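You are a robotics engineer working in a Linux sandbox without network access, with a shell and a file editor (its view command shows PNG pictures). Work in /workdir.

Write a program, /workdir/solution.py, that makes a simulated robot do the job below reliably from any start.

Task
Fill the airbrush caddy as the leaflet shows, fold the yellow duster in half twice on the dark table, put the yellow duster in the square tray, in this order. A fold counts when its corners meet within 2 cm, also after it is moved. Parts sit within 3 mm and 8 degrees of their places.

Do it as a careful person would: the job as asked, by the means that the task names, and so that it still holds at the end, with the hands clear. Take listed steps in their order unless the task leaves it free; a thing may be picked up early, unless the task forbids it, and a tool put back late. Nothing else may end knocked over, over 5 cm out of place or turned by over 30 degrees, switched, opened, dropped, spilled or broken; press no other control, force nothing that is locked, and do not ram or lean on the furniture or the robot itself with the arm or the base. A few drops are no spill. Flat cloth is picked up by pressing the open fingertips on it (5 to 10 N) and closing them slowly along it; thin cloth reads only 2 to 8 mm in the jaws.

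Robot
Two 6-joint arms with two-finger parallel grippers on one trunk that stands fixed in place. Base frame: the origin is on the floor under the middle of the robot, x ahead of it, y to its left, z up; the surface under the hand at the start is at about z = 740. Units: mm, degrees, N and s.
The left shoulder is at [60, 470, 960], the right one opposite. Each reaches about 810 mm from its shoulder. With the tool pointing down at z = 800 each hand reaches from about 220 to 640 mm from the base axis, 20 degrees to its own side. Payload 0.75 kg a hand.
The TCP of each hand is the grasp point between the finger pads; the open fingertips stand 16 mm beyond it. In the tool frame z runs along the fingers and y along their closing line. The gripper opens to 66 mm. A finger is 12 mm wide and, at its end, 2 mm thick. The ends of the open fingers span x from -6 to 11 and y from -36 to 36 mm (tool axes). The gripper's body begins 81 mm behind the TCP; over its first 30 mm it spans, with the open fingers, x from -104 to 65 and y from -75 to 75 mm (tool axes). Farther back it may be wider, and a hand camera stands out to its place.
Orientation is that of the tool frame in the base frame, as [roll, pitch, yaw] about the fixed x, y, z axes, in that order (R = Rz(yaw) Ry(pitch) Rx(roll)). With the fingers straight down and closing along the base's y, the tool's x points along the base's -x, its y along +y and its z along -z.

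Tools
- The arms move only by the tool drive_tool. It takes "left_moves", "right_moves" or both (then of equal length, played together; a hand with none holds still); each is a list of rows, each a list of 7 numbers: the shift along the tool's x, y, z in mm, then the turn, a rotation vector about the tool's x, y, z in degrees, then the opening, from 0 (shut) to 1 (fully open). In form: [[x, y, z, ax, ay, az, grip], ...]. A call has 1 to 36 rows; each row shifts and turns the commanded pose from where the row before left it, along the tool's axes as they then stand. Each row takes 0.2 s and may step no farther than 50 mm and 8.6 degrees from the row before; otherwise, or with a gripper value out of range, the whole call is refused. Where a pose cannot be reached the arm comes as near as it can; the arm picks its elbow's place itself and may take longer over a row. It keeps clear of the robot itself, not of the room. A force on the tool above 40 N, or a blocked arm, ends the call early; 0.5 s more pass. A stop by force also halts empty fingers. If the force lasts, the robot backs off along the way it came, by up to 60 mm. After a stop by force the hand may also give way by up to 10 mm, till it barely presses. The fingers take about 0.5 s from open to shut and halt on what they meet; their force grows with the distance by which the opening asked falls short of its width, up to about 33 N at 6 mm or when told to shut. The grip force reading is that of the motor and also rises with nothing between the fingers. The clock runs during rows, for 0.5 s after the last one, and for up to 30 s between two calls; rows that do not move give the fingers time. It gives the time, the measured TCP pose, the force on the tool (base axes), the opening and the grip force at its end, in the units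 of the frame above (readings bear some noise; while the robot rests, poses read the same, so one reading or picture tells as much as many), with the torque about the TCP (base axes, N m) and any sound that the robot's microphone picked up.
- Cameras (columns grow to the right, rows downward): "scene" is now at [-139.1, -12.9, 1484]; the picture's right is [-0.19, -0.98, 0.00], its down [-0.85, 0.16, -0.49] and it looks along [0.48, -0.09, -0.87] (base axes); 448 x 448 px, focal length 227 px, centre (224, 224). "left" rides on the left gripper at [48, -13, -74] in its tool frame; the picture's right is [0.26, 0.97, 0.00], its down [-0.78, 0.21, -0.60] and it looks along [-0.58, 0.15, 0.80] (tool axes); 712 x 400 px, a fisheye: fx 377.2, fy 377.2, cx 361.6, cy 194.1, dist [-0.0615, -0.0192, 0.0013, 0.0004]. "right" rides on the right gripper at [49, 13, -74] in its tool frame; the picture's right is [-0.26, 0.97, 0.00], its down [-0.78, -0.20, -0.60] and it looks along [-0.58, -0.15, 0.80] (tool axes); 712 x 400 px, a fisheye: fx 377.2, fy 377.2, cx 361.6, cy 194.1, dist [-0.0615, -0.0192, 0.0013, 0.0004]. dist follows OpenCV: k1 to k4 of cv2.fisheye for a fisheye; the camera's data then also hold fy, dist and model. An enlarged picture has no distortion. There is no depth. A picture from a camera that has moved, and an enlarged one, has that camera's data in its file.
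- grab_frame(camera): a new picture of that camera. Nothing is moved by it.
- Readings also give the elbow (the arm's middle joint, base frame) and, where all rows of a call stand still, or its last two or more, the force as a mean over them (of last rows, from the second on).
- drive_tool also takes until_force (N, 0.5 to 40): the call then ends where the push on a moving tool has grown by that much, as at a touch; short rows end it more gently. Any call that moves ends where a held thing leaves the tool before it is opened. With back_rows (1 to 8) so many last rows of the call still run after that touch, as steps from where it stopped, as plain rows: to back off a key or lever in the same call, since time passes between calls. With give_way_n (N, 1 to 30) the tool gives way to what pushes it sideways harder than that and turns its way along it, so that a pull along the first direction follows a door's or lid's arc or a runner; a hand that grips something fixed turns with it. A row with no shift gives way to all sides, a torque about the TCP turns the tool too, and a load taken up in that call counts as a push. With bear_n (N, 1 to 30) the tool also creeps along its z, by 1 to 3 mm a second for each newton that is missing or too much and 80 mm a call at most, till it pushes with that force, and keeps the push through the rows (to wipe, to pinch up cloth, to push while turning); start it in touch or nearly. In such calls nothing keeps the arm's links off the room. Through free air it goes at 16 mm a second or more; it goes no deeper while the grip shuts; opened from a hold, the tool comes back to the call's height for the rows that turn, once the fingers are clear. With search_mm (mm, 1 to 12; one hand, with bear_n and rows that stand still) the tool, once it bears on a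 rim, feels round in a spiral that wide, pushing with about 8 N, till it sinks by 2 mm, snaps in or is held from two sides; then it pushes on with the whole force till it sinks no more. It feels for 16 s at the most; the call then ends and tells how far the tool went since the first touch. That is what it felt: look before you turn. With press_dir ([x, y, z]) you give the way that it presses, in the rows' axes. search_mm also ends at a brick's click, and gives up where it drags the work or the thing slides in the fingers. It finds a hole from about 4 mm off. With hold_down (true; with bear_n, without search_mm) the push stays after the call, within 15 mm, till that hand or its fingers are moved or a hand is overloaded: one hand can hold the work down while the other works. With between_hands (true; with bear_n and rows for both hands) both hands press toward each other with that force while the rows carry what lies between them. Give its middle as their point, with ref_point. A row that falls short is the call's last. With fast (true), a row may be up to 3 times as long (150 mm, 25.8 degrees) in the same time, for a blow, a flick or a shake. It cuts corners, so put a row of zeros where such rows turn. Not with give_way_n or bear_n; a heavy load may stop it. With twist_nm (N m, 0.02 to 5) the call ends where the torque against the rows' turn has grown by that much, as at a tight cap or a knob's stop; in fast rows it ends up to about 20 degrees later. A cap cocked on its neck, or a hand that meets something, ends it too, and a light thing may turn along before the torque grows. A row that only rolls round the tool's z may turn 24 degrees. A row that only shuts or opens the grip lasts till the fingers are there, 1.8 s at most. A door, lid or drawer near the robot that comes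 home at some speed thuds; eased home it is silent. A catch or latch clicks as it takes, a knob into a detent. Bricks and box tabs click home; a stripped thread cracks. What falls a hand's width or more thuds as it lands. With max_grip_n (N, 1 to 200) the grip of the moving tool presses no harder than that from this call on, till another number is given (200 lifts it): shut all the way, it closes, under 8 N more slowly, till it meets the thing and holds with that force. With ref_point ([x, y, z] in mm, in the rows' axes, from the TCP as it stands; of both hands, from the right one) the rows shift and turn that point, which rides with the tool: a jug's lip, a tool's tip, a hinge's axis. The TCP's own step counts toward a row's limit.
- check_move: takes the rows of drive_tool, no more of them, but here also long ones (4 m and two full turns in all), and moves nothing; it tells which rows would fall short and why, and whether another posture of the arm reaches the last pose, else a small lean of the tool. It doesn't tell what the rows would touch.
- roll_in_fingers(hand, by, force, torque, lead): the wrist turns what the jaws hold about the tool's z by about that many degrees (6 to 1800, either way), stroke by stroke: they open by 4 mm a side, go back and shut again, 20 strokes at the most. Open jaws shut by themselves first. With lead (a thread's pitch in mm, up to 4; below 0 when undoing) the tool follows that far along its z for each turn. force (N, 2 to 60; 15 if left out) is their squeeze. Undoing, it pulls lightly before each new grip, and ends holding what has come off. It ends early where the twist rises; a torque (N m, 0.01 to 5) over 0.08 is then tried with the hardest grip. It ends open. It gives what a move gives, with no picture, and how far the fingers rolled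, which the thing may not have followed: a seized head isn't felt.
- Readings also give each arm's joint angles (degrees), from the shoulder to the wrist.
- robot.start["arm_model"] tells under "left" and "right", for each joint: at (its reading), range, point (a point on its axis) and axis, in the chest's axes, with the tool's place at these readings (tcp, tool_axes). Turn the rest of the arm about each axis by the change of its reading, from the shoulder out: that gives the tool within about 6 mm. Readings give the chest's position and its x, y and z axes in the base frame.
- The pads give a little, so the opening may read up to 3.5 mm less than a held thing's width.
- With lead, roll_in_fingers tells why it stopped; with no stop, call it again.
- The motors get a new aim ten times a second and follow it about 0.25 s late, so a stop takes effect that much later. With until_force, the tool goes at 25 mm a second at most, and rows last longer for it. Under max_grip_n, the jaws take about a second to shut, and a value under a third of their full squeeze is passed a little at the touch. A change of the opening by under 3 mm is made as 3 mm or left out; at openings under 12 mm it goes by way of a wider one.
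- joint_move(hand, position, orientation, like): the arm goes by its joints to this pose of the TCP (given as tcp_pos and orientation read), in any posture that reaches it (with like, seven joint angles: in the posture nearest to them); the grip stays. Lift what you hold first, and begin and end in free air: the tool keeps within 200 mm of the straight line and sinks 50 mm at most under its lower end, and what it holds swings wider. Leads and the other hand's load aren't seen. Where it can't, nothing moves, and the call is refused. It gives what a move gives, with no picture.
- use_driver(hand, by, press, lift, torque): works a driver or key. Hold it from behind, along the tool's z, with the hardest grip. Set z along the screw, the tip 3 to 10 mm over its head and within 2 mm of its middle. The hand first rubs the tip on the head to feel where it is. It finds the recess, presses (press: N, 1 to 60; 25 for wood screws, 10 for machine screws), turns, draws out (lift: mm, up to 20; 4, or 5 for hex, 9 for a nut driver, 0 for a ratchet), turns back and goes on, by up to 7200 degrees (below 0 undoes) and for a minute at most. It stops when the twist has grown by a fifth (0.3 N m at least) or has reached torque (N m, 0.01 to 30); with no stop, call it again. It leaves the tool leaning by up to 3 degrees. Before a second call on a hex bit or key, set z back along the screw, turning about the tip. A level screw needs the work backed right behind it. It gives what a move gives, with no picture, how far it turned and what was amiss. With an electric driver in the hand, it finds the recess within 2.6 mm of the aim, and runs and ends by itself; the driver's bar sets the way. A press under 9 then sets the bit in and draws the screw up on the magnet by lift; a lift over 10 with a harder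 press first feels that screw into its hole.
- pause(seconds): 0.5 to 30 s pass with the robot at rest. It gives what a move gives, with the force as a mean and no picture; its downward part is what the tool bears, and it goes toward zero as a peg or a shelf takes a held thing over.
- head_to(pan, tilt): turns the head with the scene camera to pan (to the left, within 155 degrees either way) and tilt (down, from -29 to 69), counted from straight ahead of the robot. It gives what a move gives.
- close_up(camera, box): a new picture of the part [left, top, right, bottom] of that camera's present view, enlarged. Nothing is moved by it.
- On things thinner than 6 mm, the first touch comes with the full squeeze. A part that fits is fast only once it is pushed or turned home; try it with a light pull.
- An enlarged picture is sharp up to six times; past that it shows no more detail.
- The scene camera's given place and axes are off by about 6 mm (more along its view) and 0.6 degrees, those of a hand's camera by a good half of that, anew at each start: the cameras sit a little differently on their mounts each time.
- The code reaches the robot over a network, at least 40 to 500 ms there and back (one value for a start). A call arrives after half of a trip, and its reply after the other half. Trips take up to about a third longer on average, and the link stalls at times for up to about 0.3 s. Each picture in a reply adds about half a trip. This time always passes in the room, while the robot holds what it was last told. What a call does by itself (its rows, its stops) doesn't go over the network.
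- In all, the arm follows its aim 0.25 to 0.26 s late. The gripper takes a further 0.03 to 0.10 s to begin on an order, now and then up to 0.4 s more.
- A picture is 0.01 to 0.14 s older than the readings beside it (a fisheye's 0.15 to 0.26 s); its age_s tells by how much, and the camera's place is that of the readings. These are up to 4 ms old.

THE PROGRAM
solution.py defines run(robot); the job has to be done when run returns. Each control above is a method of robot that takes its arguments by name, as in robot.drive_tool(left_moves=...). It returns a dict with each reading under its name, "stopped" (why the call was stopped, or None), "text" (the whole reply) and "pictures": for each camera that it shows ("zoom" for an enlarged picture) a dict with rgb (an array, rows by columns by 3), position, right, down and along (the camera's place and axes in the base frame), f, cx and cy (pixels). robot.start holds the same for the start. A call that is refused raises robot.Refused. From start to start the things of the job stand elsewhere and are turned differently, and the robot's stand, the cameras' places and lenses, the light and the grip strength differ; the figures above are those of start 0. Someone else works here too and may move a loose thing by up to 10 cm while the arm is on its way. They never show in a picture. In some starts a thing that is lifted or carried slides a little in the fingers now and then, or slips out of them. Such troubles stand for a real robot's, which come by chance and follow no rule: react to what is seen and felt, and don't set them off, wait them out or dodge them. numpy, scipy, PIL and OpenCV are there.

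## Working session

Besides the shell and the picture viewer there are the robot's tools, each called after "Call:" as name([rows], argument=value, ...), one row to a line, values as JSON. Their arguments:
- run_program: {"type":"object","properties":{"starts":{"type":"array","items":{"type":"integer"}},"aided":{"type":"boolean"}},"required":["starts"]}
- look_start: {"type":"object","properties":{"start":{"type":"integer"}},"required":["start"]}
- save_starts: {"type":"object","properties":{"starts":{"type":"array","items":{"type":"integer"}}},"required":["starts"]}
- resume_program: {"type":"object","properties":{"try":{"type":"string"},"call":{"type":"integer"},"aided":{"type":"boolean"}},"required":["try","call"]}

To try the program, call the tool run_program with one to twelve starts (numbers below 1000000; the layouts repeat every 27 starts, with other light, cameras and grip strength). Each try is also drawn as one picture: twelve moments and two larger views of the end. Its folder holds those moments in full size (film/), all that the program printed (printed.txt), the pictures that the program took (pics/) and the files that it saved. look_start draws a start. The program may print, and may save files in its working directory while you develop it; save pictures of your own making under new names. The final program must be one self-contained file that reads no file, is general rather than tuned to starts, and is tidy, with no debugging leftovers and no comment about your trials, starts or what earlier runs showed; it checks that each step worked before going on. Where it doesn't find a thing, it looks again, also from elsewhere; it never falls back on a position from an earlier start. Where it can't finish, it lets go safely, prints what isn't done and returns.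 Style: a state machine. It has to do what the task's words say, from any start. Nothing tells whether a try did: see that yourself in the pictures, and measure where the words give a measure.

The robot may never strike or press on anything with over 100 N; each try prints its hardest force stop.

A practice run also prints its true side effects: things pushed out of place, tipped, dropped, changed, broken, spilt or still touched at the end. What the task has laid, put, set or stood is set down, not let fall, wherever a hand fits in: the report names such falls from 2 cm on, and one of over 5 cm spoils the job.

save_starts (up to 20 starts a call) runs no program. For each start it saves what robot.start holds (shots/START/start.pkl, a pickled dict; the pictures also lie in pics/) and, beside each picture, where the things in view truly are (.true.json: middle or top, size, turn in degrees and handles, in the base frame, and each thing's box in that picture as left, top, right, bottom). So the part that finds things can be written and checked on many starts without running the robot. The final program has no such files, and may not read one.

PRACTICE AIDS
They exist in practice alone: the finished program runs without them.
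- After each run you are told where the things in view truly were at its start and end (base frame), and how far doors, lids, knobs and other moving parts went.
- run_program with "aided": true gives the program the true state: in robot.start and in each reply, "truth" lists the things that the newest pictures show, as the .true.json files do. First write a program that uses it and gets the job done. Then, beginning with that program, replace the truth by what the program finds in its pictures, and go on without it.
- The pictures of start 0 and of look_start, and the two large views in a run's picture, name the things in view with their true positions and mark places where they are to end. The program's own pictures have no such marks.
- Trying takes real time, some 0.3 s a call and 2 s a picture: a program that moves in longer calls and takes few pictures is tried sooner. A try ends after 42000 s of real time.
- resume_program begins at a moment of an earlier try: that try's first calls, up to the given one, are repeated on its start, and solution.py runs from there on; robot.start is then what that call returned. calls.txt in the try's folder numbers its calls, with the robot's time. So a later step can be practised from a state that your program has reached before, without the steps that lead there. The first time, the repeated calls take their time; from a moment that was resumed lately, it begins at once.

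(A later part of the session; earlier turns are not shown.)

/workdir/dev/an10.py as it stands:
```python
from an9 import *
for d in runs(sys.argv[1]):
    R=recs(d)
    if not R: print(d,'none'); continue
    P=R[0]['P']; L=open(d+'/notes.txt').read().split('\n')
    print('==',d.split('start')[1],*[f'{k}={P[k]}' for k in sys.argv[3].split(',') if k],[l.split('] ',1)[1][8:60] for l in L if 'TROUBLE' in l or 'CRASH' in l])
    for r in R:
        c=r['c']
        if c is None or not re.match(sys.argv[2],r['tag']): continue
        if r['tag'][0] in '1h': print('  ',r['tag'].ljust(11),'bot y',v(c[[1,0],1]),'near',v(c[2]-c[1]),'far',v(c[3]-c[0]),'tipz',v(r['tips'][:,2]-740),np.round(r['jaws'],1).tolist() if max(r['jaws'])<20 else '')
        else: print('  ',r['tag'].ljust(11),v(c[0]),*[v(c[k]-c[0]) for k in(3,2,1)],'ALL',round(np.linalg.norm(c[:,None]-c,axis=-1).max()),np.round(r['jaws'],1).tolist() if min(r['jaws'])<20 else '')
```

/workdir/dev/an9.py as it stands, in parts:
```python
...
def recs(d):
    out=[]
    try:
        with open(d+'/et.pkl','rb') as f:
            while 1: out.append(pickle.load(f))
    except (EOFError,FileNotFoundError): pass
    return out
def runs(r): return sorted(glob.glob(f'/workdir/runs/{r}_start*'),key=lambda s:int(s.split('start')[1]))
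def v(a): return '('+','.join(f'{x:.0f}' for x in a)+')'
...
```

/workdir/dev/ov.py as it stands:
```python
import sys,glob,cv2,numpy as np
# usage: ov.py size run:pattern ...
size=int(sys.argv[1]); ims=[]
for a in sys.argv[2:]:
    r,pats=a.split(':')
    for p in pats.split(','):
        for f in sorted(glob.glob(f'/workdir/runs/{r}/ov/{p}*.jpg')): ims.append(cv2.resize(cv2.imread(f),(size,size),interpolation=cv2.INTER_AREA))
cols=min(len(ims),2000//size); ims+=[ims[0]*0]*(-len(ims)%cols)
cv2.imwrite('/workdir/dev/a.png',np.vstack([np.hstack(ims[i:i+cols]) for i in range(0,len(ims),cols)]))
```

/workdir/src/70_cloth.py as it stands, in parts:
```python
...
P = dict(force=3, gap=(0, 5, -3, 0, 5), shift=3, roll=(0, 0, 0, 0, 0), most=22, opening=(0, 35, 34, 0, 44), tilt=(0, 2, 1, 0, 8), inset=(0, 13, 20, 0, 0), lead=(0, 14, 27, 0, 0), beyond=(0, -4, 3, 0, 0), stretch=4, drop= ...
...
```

View /workdir/dev/a.png

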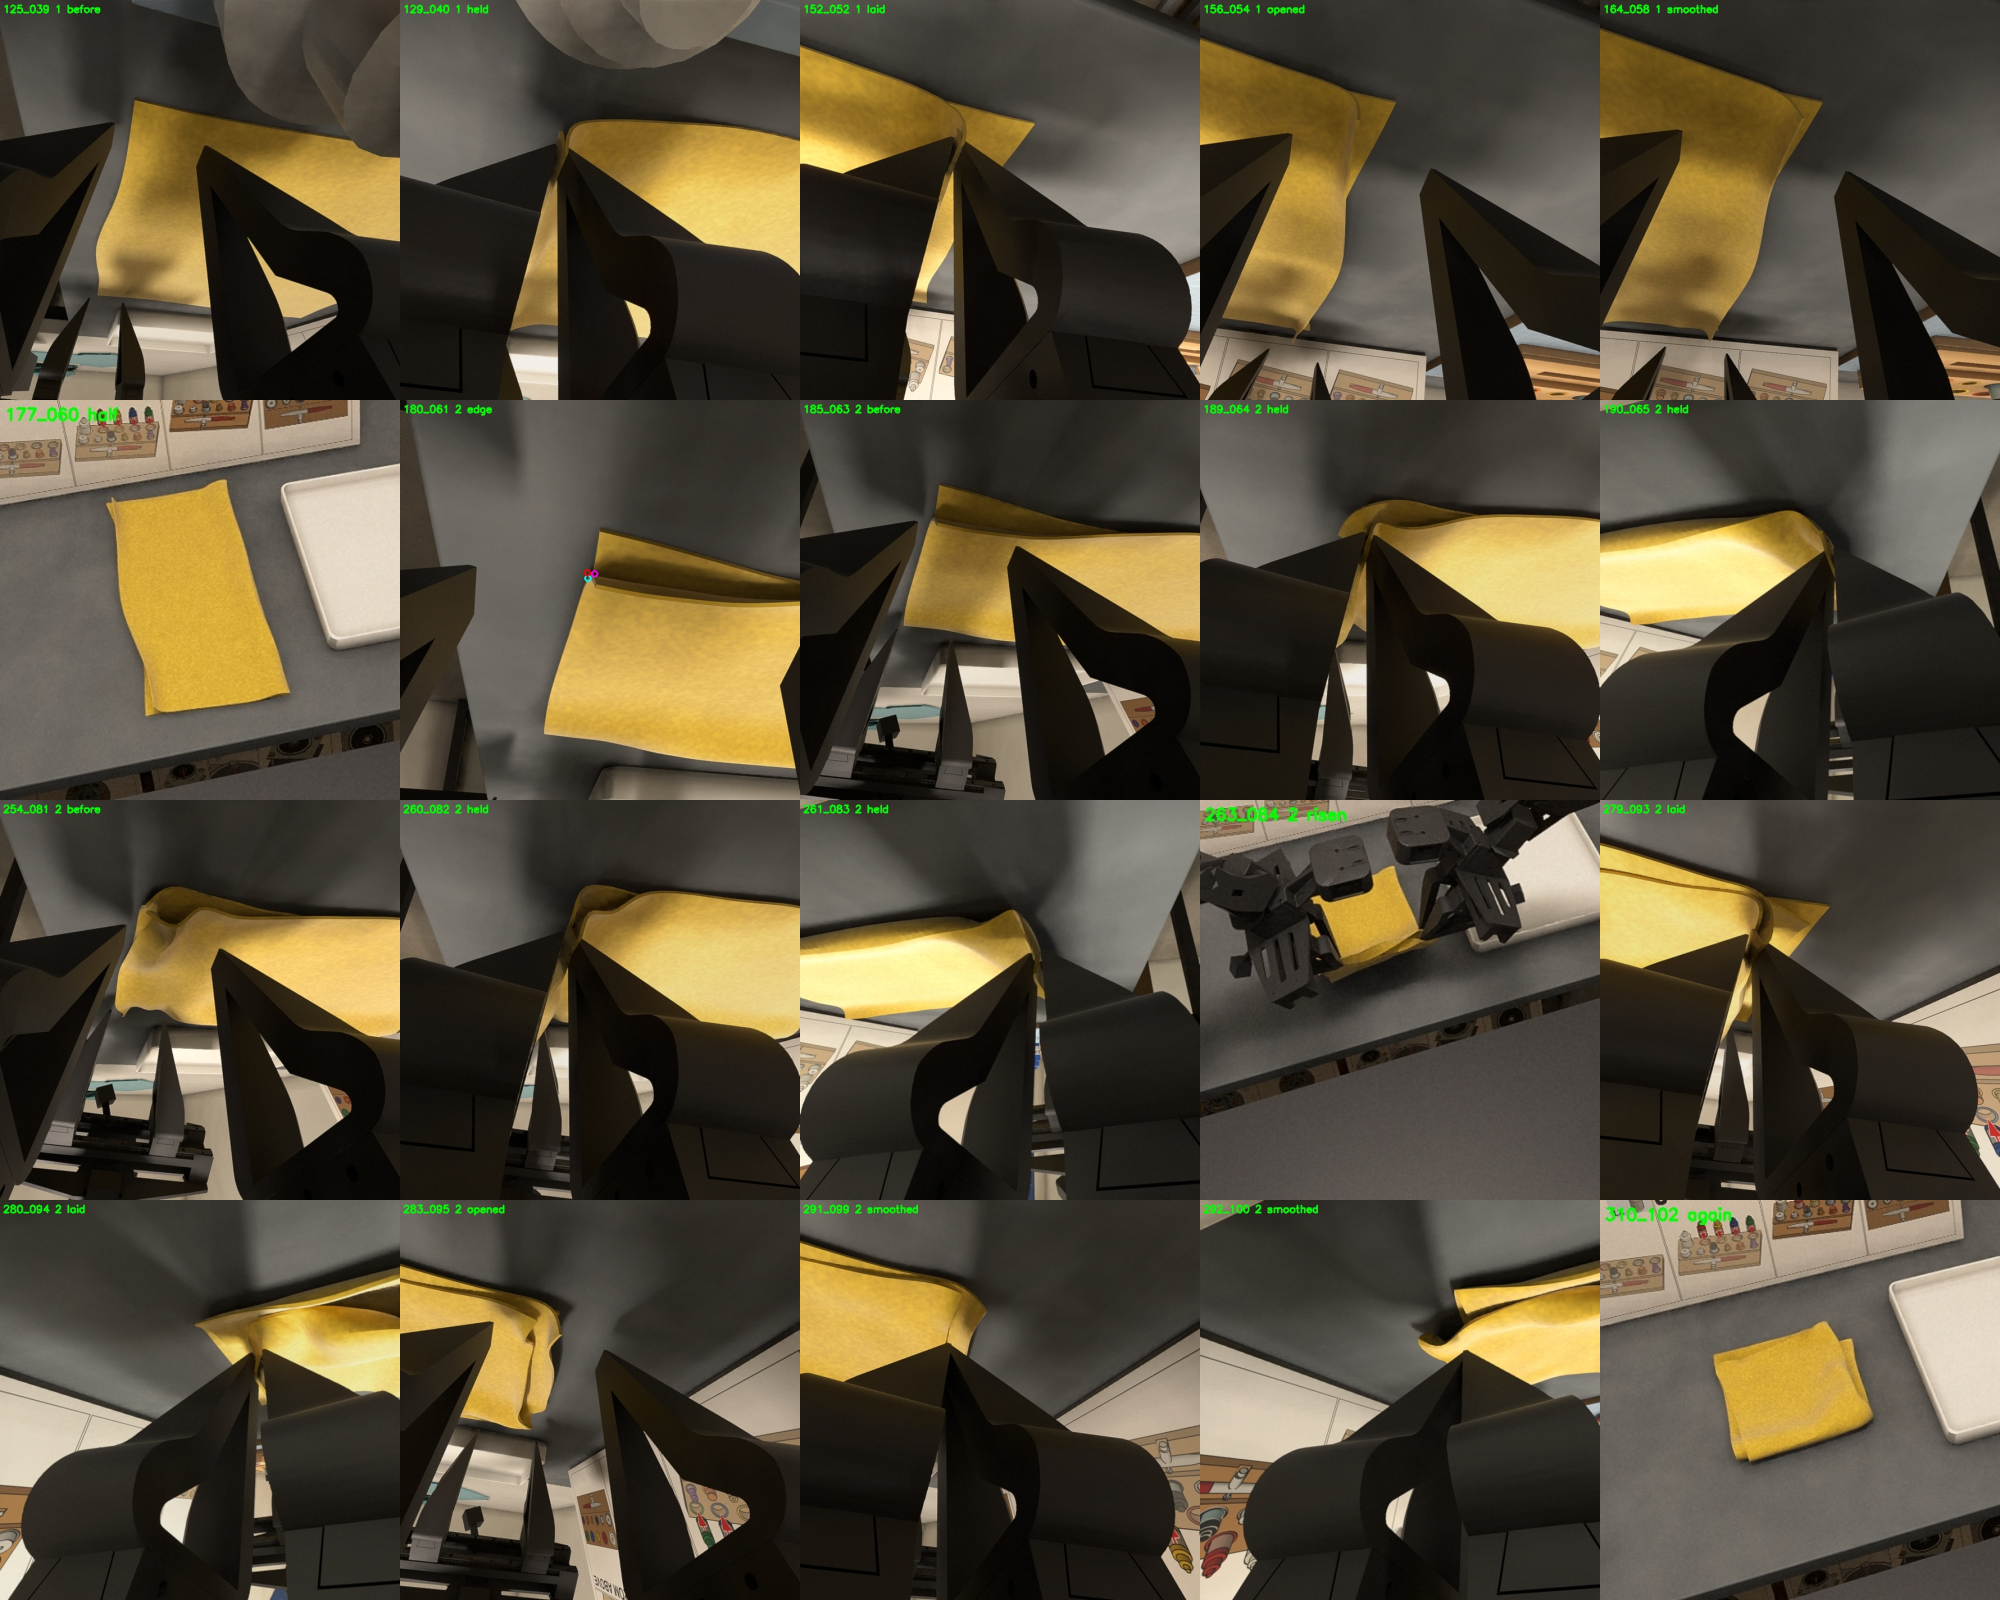

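```bash
cd /workdir/dev; cat > an13.py <<'E'
from an9 import *
for run in ('019','020','021','022','023'):
  for d in runs(run):
    R=recs(d)
    for k,r in enumerate(R):
        if r['tag'] in('2 held','2 taken') and r['c'] is not None:
            c=r['c']; P=r['P']
            print(d.split('/')[-1],r['tag'],'tilt',P['tilt'][2],'op',P['opening'][2],'ins',P['inset'][2],'gap',P['gap'] if np.isscalar(P['gap']) else P['gap'][2],'c1-tip',v(c[1]-r['tips'][0]),'c2-tip',v(c[2]-r['tips'][0]),'tipz',v(r['tips'][:,2]-740),np.round(r['jaws'],1))
E
python an13.py; cat an9.py; python an10.py 023 '1 held|1 at|1 laid|1 opened|1 stroked|1 smoothed|half' gap | cut -c1-150 | head -90
```

```text
019_start390 2 held tilt 4 op 40 ins 17 gap 5 c1-tip (2,-77,3) c2-tip (-27,-52,17) tipz (16,21) [4. 2.]
019_start417 2 held tilt 4 op 46 ins 17 gap 5 c1-tip (-3,10,3) c2-tip (-3,-1,27) tipz (13,19) [2. 3.]
019_start444 2 held tilt 4 op 46 ins 17 gap 5 c1-tip (8,-77,12) c2-tip (-10,-53,28) tipz (16,22) [3. 2.]
019_start525 2 held tilt 4 op 40 ins 17 gap 5 c1-tip (-1,7,-0) c2-tip (-3,-4,25) tipz (16,21) [2. 2.]
019_start552 2 held tilt 4 op 40 ins 17 gap 5 c1-tip (64,-55,-44) c2-tip (-34,-0,-25) tipz (48,53) [0. 1.]
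019_start606 2 held tilt 4 op 46 ins 17 gap 5 c1-tip (5,-76,12) c2-tip (-22,-49,3) tipz (14,22) [8. 2.]
019_start660 2 held tilt 4 op 40 ins 17 gap 5 c1-tip (11,-76,2) c2-tip (-24,-55,11) tipz (17,21) [3. 2.]
020_start183 2 held tilt 4 op 34 ins 18 gap 5 c1-tip (-8,-6,-10) c2-tip (-1,16,2) tipz (18,22) [2. 3.]
020_start291 2 held tilt 4 op 34 ins 18 gap 5 c1-tip (2,13,-1) c2-tip (-1,20,15) tipz (16,24) [4. 3.]
020_start318 2 held tilt 4 op 40 ins 18 gap 5 c1-tip (-10,-51,27) c2-tip (-20,-51,49) tipz (12,23) [2. 3.]
021_start768 2 held tilt 9 op 44 ins 16 gap 5 c1-tip (-10,1,-16) c2-tip (-4,-1,2) tipz (17,24) [2. 3.]
021_start768 2 held tilt 9 op 44 ins 16 gap 5 c1-tip (-24,13,-11) c2-tip (-5,8,8) tipz (17,23) [2. 2.]
021_start768 2 held tilt 9 op 44 ins 16 gap 5 c1-tip (-6,14,10) c2-tip (-6,-4,10) tipz (15,20) [3. 2.]
021_start876 2 held tilt 12 op 38 ins 22 gap 5 c1-tip (-13,11,-18) c2-tip (-2,15,1) tipz (19,23) [2. 2.]
021_start876 2 held tilt 12 op 38 ins 22 gap 5 c1-tip (-11,18,-18) c2-tip (-4,19,11) tipz (19,23) [2. 2.]
021_start876 2 held tilt 12 op 38 ins 22 gap 5 c1-tip (-11,19,-14) c2-tip (-4,18,11) tipz (15,20) [2. 2.]
021_start984 2 held tilt 7 op 38 ins 16 gap 5 c1-tip (-11,-1,-5) c2-tip (-2,5,8) tipz (17,24) [3. 2.]
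021_start984 2 held tilt 7 op 38 ins 16 gap 5 c1-tip (-1,12,4) c2-tip (-3,16,2) tipz (19,21) [3. 3.]
021_start984 2 held tilt 7 op 38 ins 16 gap 5 c1-tip (-2,12,1) c2-tip (-3,16,3) tipz (20,22) [4. 4.]
022_start957 2 held tilt 1 op 36 ins 20 gap -4 c1-tip (-15,17,-14) c2-tip (-20,16,-5) tipz (17,22) [5. 2.]
023_start999 2 held tilt 1 op 32 ins 23 gap -5 c1-tip (-7,16,-13) c2-tip (-2,15,5) tipz (19,21) [3. 2.]
023_start999 2 taken tilt 1 op 32 ins 23 gap -5 c1-tip (-6,16,-13) c2-tip (-2,14,5) tipz (47,55) [3. 2.]
023_start1027 2 held tilt 1 op 37 ins 23 gap -3 c1-tip (-8,28,-14) c2-tip (-17,21,-3) tipz (19,22) [4. 2.]
023_start1027 2 taken tilt 1 op 37 ins 23 gap -3 c1-tip (-6,28,-14) c2-tip (-15,21,-2) tipz (50,51) [4. 2.]
023_start1141 2 held tilt 1 op 37 ins 17 gap -3 c1-tip (-14,9,-10) c2-tip (-1,10,-2) tipz (14,17) [3. 2.]
023_start1141 2 taken tilt 1 op 37 ins 17 gap -3 c1-tip (-13,-5,-18) c2-tip (-1,11,-2) tipz (48,53) [3. 2.]
023_start1198 2 held tilt 1 op 32 ins 23 gap -3 c1-tip (-11,15,-5) c2-tip (-24,-28,19) tipz (17,19) [2. 2.]
023_start1198 2 taken tilt 1 op 32 ins 23 gap -3 c1-tip (-11,14,-5) c2-tip (-23,-29,19) tipz (47,51) [2. 2.]
023_start1228 2 held tilt 1 op 32 ins 23 gap -5 c1-tip (-35,7,-16) c2-tip (-3,19,-3) tipz (17,21) [2. 2.]
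023_start1228 2 taken tilt 1 op 32 ins 23 gap -5 c1-tip (-42,-14,-46) c2-tip (-3,20,-3) tipz (47,53) [2. 2.]
023_start1259 2 held tilt 1 op 37 ins 23 gap -3 c1-tip (-25,21,-15) c2-tip (-2,14,-4) tipz (18,19) [3. 3.]
023_start1259 2 taken tilt 1 op 37 ins 23 gap -3 c1-tip (-40,10,-29) c2-tip (-2,13,-5) tipz (48,52) [3. 3.]
023_start1294 2 held tilt 1 op 37 ins 23 gap -5 c1-tip (-34,14,-14) c2-tip (-6,15,5) tipz (18,22) [2. 0.]
023_start1294 2 held tilt 1 op 37 ins 23 gap -5 c1-tip (-14,16,-10) c2-tip (-9,17,-2) tipz (17,20) [4. 2.]
023_start1294 2 taken tilt 1 op 37 ins 23 gap -5 c1-tip (-16,17,-4) c2-tip (-8,17,-1) tipz (47,52) [4. 2.]
023_start1317 2 held tilt 1 op 32 ins 17 gap -3 c1-tip (-32,4,-19) c2-tip (-4,16,-3) tipz (20,23) [2. 4.]
023_start1317 2 taken tilt 1 op 32 ins 17 gap -3 c1-tip (-40,-10,-49) c2-tip (-4,16,-3) tipz (51,56) [2. 4.]
import pickle,glob,sys,re,numpy as np
np.set_printoptions(linewidth=200,suppress=True,precision=0)
def recs(d):
    out=[]
    try:
        with open(d+'/et.pkl','rb') as f:
            while 1: out.append(pickle.load(f))
    except (EOFError,FileNotFoundError): pass
    return out
def runs(r): return sorted(glob.glob(f'/workdir/runs/{r}_start*'),key=lambda s:int(s.split('start')[1]))
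def v(a): return '('+','.join(f'{x:.0f}' for x in a)+')'
if __name__=='__main__':
  for d in runs(sys.argv[1]):
    R=recs(d); P=R[0]['P']; print('==',d.split('start')[1],*[f'{k}={P[k]}' for k in sys.argv[3].split(',')]); L=open(d+'/notes.txt').read().split('\n')
    print('   ',[l.split('] ',1)[1][:70] for l in L if 'TROUBLE' in l or 'STOPPED' in l and 'held' not in l or 'not seen' in l or 'CRASH' in l])
    for r in R:
        c=r['c']
        if c is None or not re.match(sys.argv[2],r['tag']): continue
        if r['tag'][0] in '1h': print('  ',r['tag'].ljust(9),'near',v(c[2]-c[1]),'far',v(c[3]-c[0]),' c2-tip',v(c[2]-r['tips'][0]),v(c[3]-r['tips'][1]),np.round(r['jaws'],1).tolist())
        else: print('  ',r['tag'].ljust(9),v(c[0]),*[v(c[k]-c[0]) for k in(3,2,1)],'ALL',round(np.linalg.norm(c[:,None]-c,axis=-1).max()),np.round(r['jaws'],1).tolist())
== 999 gap=(0, 5, -5, 0, 5) ['fill the move was stopped: stopped in row 3 (left ha', 'fill the large colour cup is not where it was expect', 'fill the
   1 held      bot y (-46,-307) near (-233,2,16) far (-230,7,20) tipz (18,19) [2.0, 2.2]
   1 at 66     bot y (-49,-45) near (8,-78,70) far (4,-77,70) tipz (72,70) [2.0, 2.2]
   1 at 40     bot y (-49,-44) near (7,-56,44) far (2,-53,45) tipz (46,44) [2.0, 2.2]
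   1 laid      bot y (-49,-44) near (3,-29,11) far (0,-34,10) tipz (13,9) [2.0, 2.2]
   1 opened    bot y (-49,-44) near (9,-9,14) far (0,-23,15) tipz (28,22) 
   1 stroked   bot y (-49,-44) near (9,2,1) far (1,-7,3) tipz (2,2) [0.0, 0.0]
   1 smoothed  bot y (-48,-44) near (9,-3,12) far (0,-14,13) tipz (25,21) [0.0, 0.0]
   half        bot y (-48,-44) near (9,-3,12) far (0,-14,13) tipz (300,302) 
== 1027 gap=(0, 5, -3, 0, 5) ['fill the move was stopped: stopped in row 26 (left h', 'fill the large colour cup is not where it was seen', 'fill the 
   1 held      bot y (1,-259) near (-234,6,16) far (-231,12,14) tipz (17,14) [2.2, 2.2]
   1 at 66     bot y (-44,-35) near (9,-80,76) far (4,-81,69) tipz (76,68) [2.0, 2.3]
   1 at 40     bot y (-44,-35) near (7,-51,45) far (2,-55,45) tipz (45,44) [2.0, 2.3]
   1 laid      bot y (-54,-22) near (6,-21,11) far (4,-45,12) tipz (11,10) [2.0, 2.3]
   1 opened    bot y (-53,-22) near (6,1,13) far (0,-11,15) tipz (26,19) 
   1 stroked   bot y (-51,-22) near (6,9,0) far (-1,-11,14) tipz (2,2) [0.0, 0.0]
   1 smoothed  bot y (-52,-22) near (5,5,11) far (0,-11,15) tipz (27,25) [0.0, 0.0]
   half        bot y (-52,-22) near (5,5,11) far (0,-11,15) tipz (299,296) 
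/workdir/runs/023_start1055 none
== 1083 gap=(0, 5, -3, 0, 5) ['fill the nozzle pot is not where it was expected', 'fill no way to take the nozzle pot', 'fill the nozzle pot is not wh
   1 held      bot y (-54,-314) near (-260,7,0) far (-233,17,18) tipz (17,17) [0.0, 2.4]
   1 held      bot y (-53,-313) near (-232,5,10) far (-226,13,18) tipz (9,17) [2.4, 2.0]
   1 at 66     bot y (-29,-14) near (12,-77,69) far (5,-78,75) tipz (72,71) [2.4, 2.0]
   1 at 40     bot y (-30,-11) near (10,-48,35) far (2,-57,54) tipz (38,49) [2.4, 2.0]
   1 laid      bot y (-30,-10) near (11,-30,11) far (2,-33,20) tipz (13,14) [2.4, 2.0]
   1 opened    bot y (-30,-10) near (9,-5,13) far (2,-17,16) tipz (29,26) 
   1 stroked   bot y (-29,-9) near (7,5,2) far (2,-2,7) tipz (4,2) [0.0, 0.0]
   1 smoothed  bot y (-27,-10) near (7,1,11) far (3,-9,13) tipz (31,25) [0.0, 0.0]
== 1112 gap=(0, 5, -5, 0, 5) ['fill the fingers do not get round the brass hose cou']
   1 held      bot y (98,-162) near (-232,6,17) far (-234,9,14) tipz (19,14) [2.0, 2.2]
   1 at 66     bot y (-35,-57) near (-3,-77,67) far (8,-53,74) tipz (69,71) [2.0, 2.2]
   1 at 40     bot y (-36,-57) near (-2,-55,46) far (5,-27,48) tipz (47,45) [2.0, 2.2]
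   1 laid      bot y (-37,-55) near (-4,-30,10) far (4,-8,18) tipz (12,13) [2.0, 2.2]
   1 opened    bot y (-36,-55) near (-1,-31,27) far (3,-9,17) tipz (26,31) 
   1 stroked   bot y (-38,-25) near (-1,-2,1) far (-11,-6,4) tipz (3,8) [0.0, 2.0]
   1 smoothed  bot y (-37,-29) near (-2,-5,9) far (-16,-13,16) tipz (31,30) [0.0, 1.8]
== 1141 gap=(0, 5, -3, 0, 5) []
   1 held      bot y (48,-212) near (-233,5,17) far (-229,12,17) tipz (18,16) [2.3, 2.3]
   1 at 66     bot y (-44,-36) near (11,-83,79) far (3,-79,69) tipz (78,69) [2.3, 2.3]
   1 at 40     bot y (-44,-36) near (9,-53,45) far (1,-54,43) tipz (44,42) [2.3, 2.3]
   1 laid      bot y (-45,-29) near (7,-32,15) far (2,-35,17) tipz (15,15) [2.3, 2.3]
   1 opened    bot y (-45,-29) near (7,-5,12) far (0,-19,16) tipz (28,41) 
   1 stroked   bot y (-45,-27) near (6,2,1) far (-1,-5,9) tipz (-0,3) [0.0, 0.0]
   1 smoothed  bot y (-44,-27) near (6,-1,10) far (1,-12,14) tipz (24,28) [0.0, 0.0]
   half        bot y (-44,-27) near (6,-1,10) far (1,-12,14) tipz (296,300) 
/workdir/runs/023_start1169 none
== 1198 gap=(0, 5, -3, 0, 5) ['fill the fingers do not get round the blue paint bot']
   1 held      bot y (-1,-261) near (-233,4,17) far (-232,11,17) tipz (18,16) [2.2, 2.4]
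   1 at 66     bot y (-48,-43) near (8,-77,72) far (1,-81,72) tipz (73,68) [1.9, 2.2]
   1 at 40     bot y (-49,-39) near (6,-51,45) far (0,-53,54) tipz (47,51) [1.9, 2.2]
   1 laid      bot y (-51,-33) near (5,-30,12) far (0,-43,16) tipz (12,13) [1.9, 2.2]
   1 opened    bot y (-51,-33) near (6,-36,8) far (-4,-44,5) tipz (29,29) 
   1 stroked   bot y (-51,-32) near (8,-37,6) far (-4,-45,5) tipz (1,3) [0.0, 0.0]
   1 smoothed  bot y (-47,-33) near (7,-37,5) far (-4,-44,5) tipz (29,28) [0.0, 0.0]
   half        bot y (-47,-33) near (7,-37,5) far (-4,-44,5) tipz (301,300) 
== 1228 gap=(0, 5, -5, 0, 5) ['fill the nozzle pot is not where it was seen', 'fill the nozzle pot is not where it was seen', 'fill the nozzle pot is 
   1 held      bot y (102,-159) near (-232,5,19) far (-233,13,18) tipz (20,18) [2.2, 2.2]
   1 at 66     bot y (-24,-18) near (8,-77,69) far (2,-80,71) tipz (70,69) [2.2, 2.1]
   1 at 40     bot y (-24,-18) near (7,-53,44) far (1,-54,46) tipz (44,44) [2.2, 2.1]
   1 laid      bot y (-25,-13) near (6,-30,14) far (1,-35,15) tipz (14,12) [2.2, 2.1]
   1 opened    bot y (-24,-13) near (6,-8,13) far (-1,-16,15) tipz (31,28) 
   1 stroked   bot y (-23,-13) near (6,1,1) far (-3,-4,10) tipz (1,3) [0.0, 0.0]
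   1 smoothed  bot y (-23,-13) near (5,-4,11) far (-1,-10,13) tipz (23,23) [0.0, 0.0]
   half        bot y (-23,-13) near (5,-4,11) far (-1,-10,13) tipz (299,304) 
== 1259 gap=(0, 5, -3, 0, 5) ['fill no way to take the airbrush', 'fill the move was stopped: a pose was not reached', 'fill the small colour cup is n
   1 held      bot y (156,-105) near (-231,1,19) far (-234,11,14) tipz (20,13) [2.3, 2.6]
   1 at 66     bot y (12,17) near (14,-78,67) far (1,-81,75) tipz (69,71) [2.3, 2.3]
   1 at 40     bot y (10,22) near (11,-52,44) far (-1,-60,62) tipz (45,57) [2.3, 2.3]
   1 laid      bot y (8,23) near (3,-27,10) far (-8,-62,16) tipz (11,11) [2.3, 2.3]
   1 opened    bot y (9,22) near (2,-21,12) far (-8,-65,5) tipz (27,27) 
   1 stroked   bot y (14,25) near (5,-20,3) far (-11,-65,7) tipz (5,4) [0.0, 0.0]
   1 smoothed  bot y (13,26) near (2,-19,8) far (-11,-68,5) tipz (31,29) [0.0, 0.0]
   half        bot y (13,26) near (2,-19,8) far (-11,-68,5) tipz (301,305) 
== 1294 gap=(0, 5, -5, 0, 5) ['fill no way to take the airbrush', 'fill no way to take the airbrush', 'fill no way to take the airbrush', 'fill no way
   1 held      bot y (48,-212) near (-231,3,21) far (-232,10,19) tipz (21,19) [2.0, 2.2]
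   1 at 66     bot y (-48,-44) near (5,-78,69) far (3,-79,70) tipz (71,69) [2.0, 2.2]
   1 at 40     bot y (-48,-43) near (6,-55,42) far (3,-54,47) tipz (44,45) [2.0, 2.2]
   1 laid      bot y (-53,-25) near (4,-26,13) far (3,-49,13) tipz (14,10) [2.0, 2.0]
   1 opened    bot y (-52,-25) near (7,-3,14) far (-1,-11,15) tipz (28,29) 
   1 stroked   bot y (-51,-24) near (6,6,1) far (0,-14,14) tipz (3,3) [0.0, 0.0]
   1 smoothed  bot y (-48,-25) near (6,1,12) far (0,-11,14) tipz (28,27) [0.0, 0.0]
   half        bot y (-48,-25) near (6,1,12) far (0,-11,14) tipz (299,302) 
   half        bot y (-47,-0) near (5,2,9) far (1,-11,14) tipz (297,295) 
== 1317 gap=(0, 5, -3, 0, 5) []
   1 held      bot y (1,-260) near (-231,4,17) far (-231,11,19) tipz (19,18) [2.2, 2.2]
   1 at 66     bot y (-46,-38) near (4,-79,69) far (1,-80,64) tipz (70,64) [2.0, 2.2]
   1 at 40     bot y (-46,-37) near (6,-52,43) far (3,-52,48) tipz (44,47) [2.0, 2.2]
   1 laid      bot y (-51,-25) near (5,-26,10) far (4,-44,12) tipz (11,11) [2.0, 2.2]
   1 opened    bot y (-50,-23) near (6,-5,14) far (-1,-14,16) tipz (22,21) 
   1 stroked   bot y (-50,-23) near (6,6,1) far (-2,-13,14) tipz (1,3) [0.0, 0.0]
```

```bash
cd /workdir/dev; python ov.py 480 '023_start1198:*1_laid,*1_opened' '023_start1259:*1_laid,*1_opened' '023_start1141:*1_laid,*1_opened' '023_start1317:*1_laid,*1_opened'; for r in 1198 1259 1141 1317; do grep -n "through\|TRUTH 1 laid\|TRUTH 1 opened" ../runs/023_start$r/notes.txt | grep -B2 -A2 "TRUTH 1 laid" | cut -c1-200; done
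```

```text
380:[392 781s] through [-24.   8. -28. -12.] [1.89 1.1  2.76 1.9 ] [0.29 5.16 7.07 2.2 ]
385:[396 785s] through [-20.   8. -32. -16.] [ 3.99 -1.89  2.06  1.9 ] [1.41 1.92 5.45 2.2 ]
386:[399 786s] TRUTH 1 laid [[630, -33, 741], [371, -51, 741], [376, -81, 753], [630, -76, 757]] 0.48 768.0 pairs 45.88 32.7 all 260.7
387:[401 792s] through [-20.   8. -32. -16.] [ 0.15  1.97 -2.18 43.9 ] [-2.2  -0.   -5.49 44.2 ]
388:[403 792s] TRUTH 1 opened [[631, -33, 741], [371, -51, 741], [377, -87, 749], [627, -77, 746]] 0.48 761.0 pairs 44.46 37.36 all 260.62
377:[414 869s] through [-20.   8. -40. -20.] [ 0.55 -1.77  1.5   2.3 ] [ 1.18  2.06 13.09  2.3 ]
381:[418 873s] through [-16.   4. -40. -20.] [ 0.17 -1.    6.19  2.3 ] [0.19 2.24 5.84 2.3 ]
382:[422 876s] TRUTH 1 laid [[647, 19, 741], [389, 4, 741], [392, -23, 751], [639, -43, 757]] 0.48 766.0 pairs 64.53 28.95 all 258.63
383:[424 880s] through [-16.   4. -40. -20.] [-0.92  2.41 -2.84 44.2 ] [-2.77 -1.03 -6.99 44.2 ]
384:[426 880s] TRUTH 1 opened [[647, 18, 741], [388, 5, 741], [390, -16, 753], [639, -47, 746]] 0.48 760.0 pairs 65.68 24.27 all 259.52
416:[433 798s] through [-20.   4. -16.  -4.] [ 0.86 -0.37  0.12  2.3 ] [-1.83 -1.04 -1.93  2.3 ]
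420:[437 802s] through [-20.   0. -20.  -8.] [ 2.94 -1.95  6.39  2.3 ] [-0.11  0.97  2.67  2.3 ]
421:[441 804s] TRUTH 1 laid [[575, -27, 741], [316, -43, 741], [323, -75, 756], [577, -62, 758]] 0.49 769.0 pairs 38.96 36.03 all 262.24
422:[443 808s] through [-20.   0. -20.  -8.] [-1.01  1.88 -2.39 44.5 ] [ 0.38  1.61  3.42 44.5 ]
423:[445 808s] TRUTH 1 opened [[576, -27, 741], [316, -43, 741], [323, -48, 753], [576, -46, 757]] 0.52 757.0 pairs 24.84 14.76 all 260.51
341:[333 605s] through [-20.   4. -12.  -4.] [ 3.1  -0.12  0.28  2.  ] [0.57 2.32 3.28 2.2 ]
345:[337 608s] through [-20.   0. -16.  -8.] [ 3.47 -0.09  5.62  2.  ] [0.66 3.54 3.92 2.2 ]
346:[341 610s] TRUTH 1 laid [[554, -24, 741], [296, -50, 741], [301, -76, 751], [558, -68, 753]] 0.48 765.0 pairs 45.78 28.3 all 262.89
347:[343 614s] through [-20.   0. -16.  -8.] [ 0.35  4.51 -4.6  44.3 ] [-2.9  -0.6  -7.48 44.3 ]
348:[345 614s] TRUTH 1 opened [[556, -22, 741], [298, -49, 741], [304, -54, 755], [555, -36, 757]] 0.52 757.0 pairs 21.28 16.03 all 259.41
```

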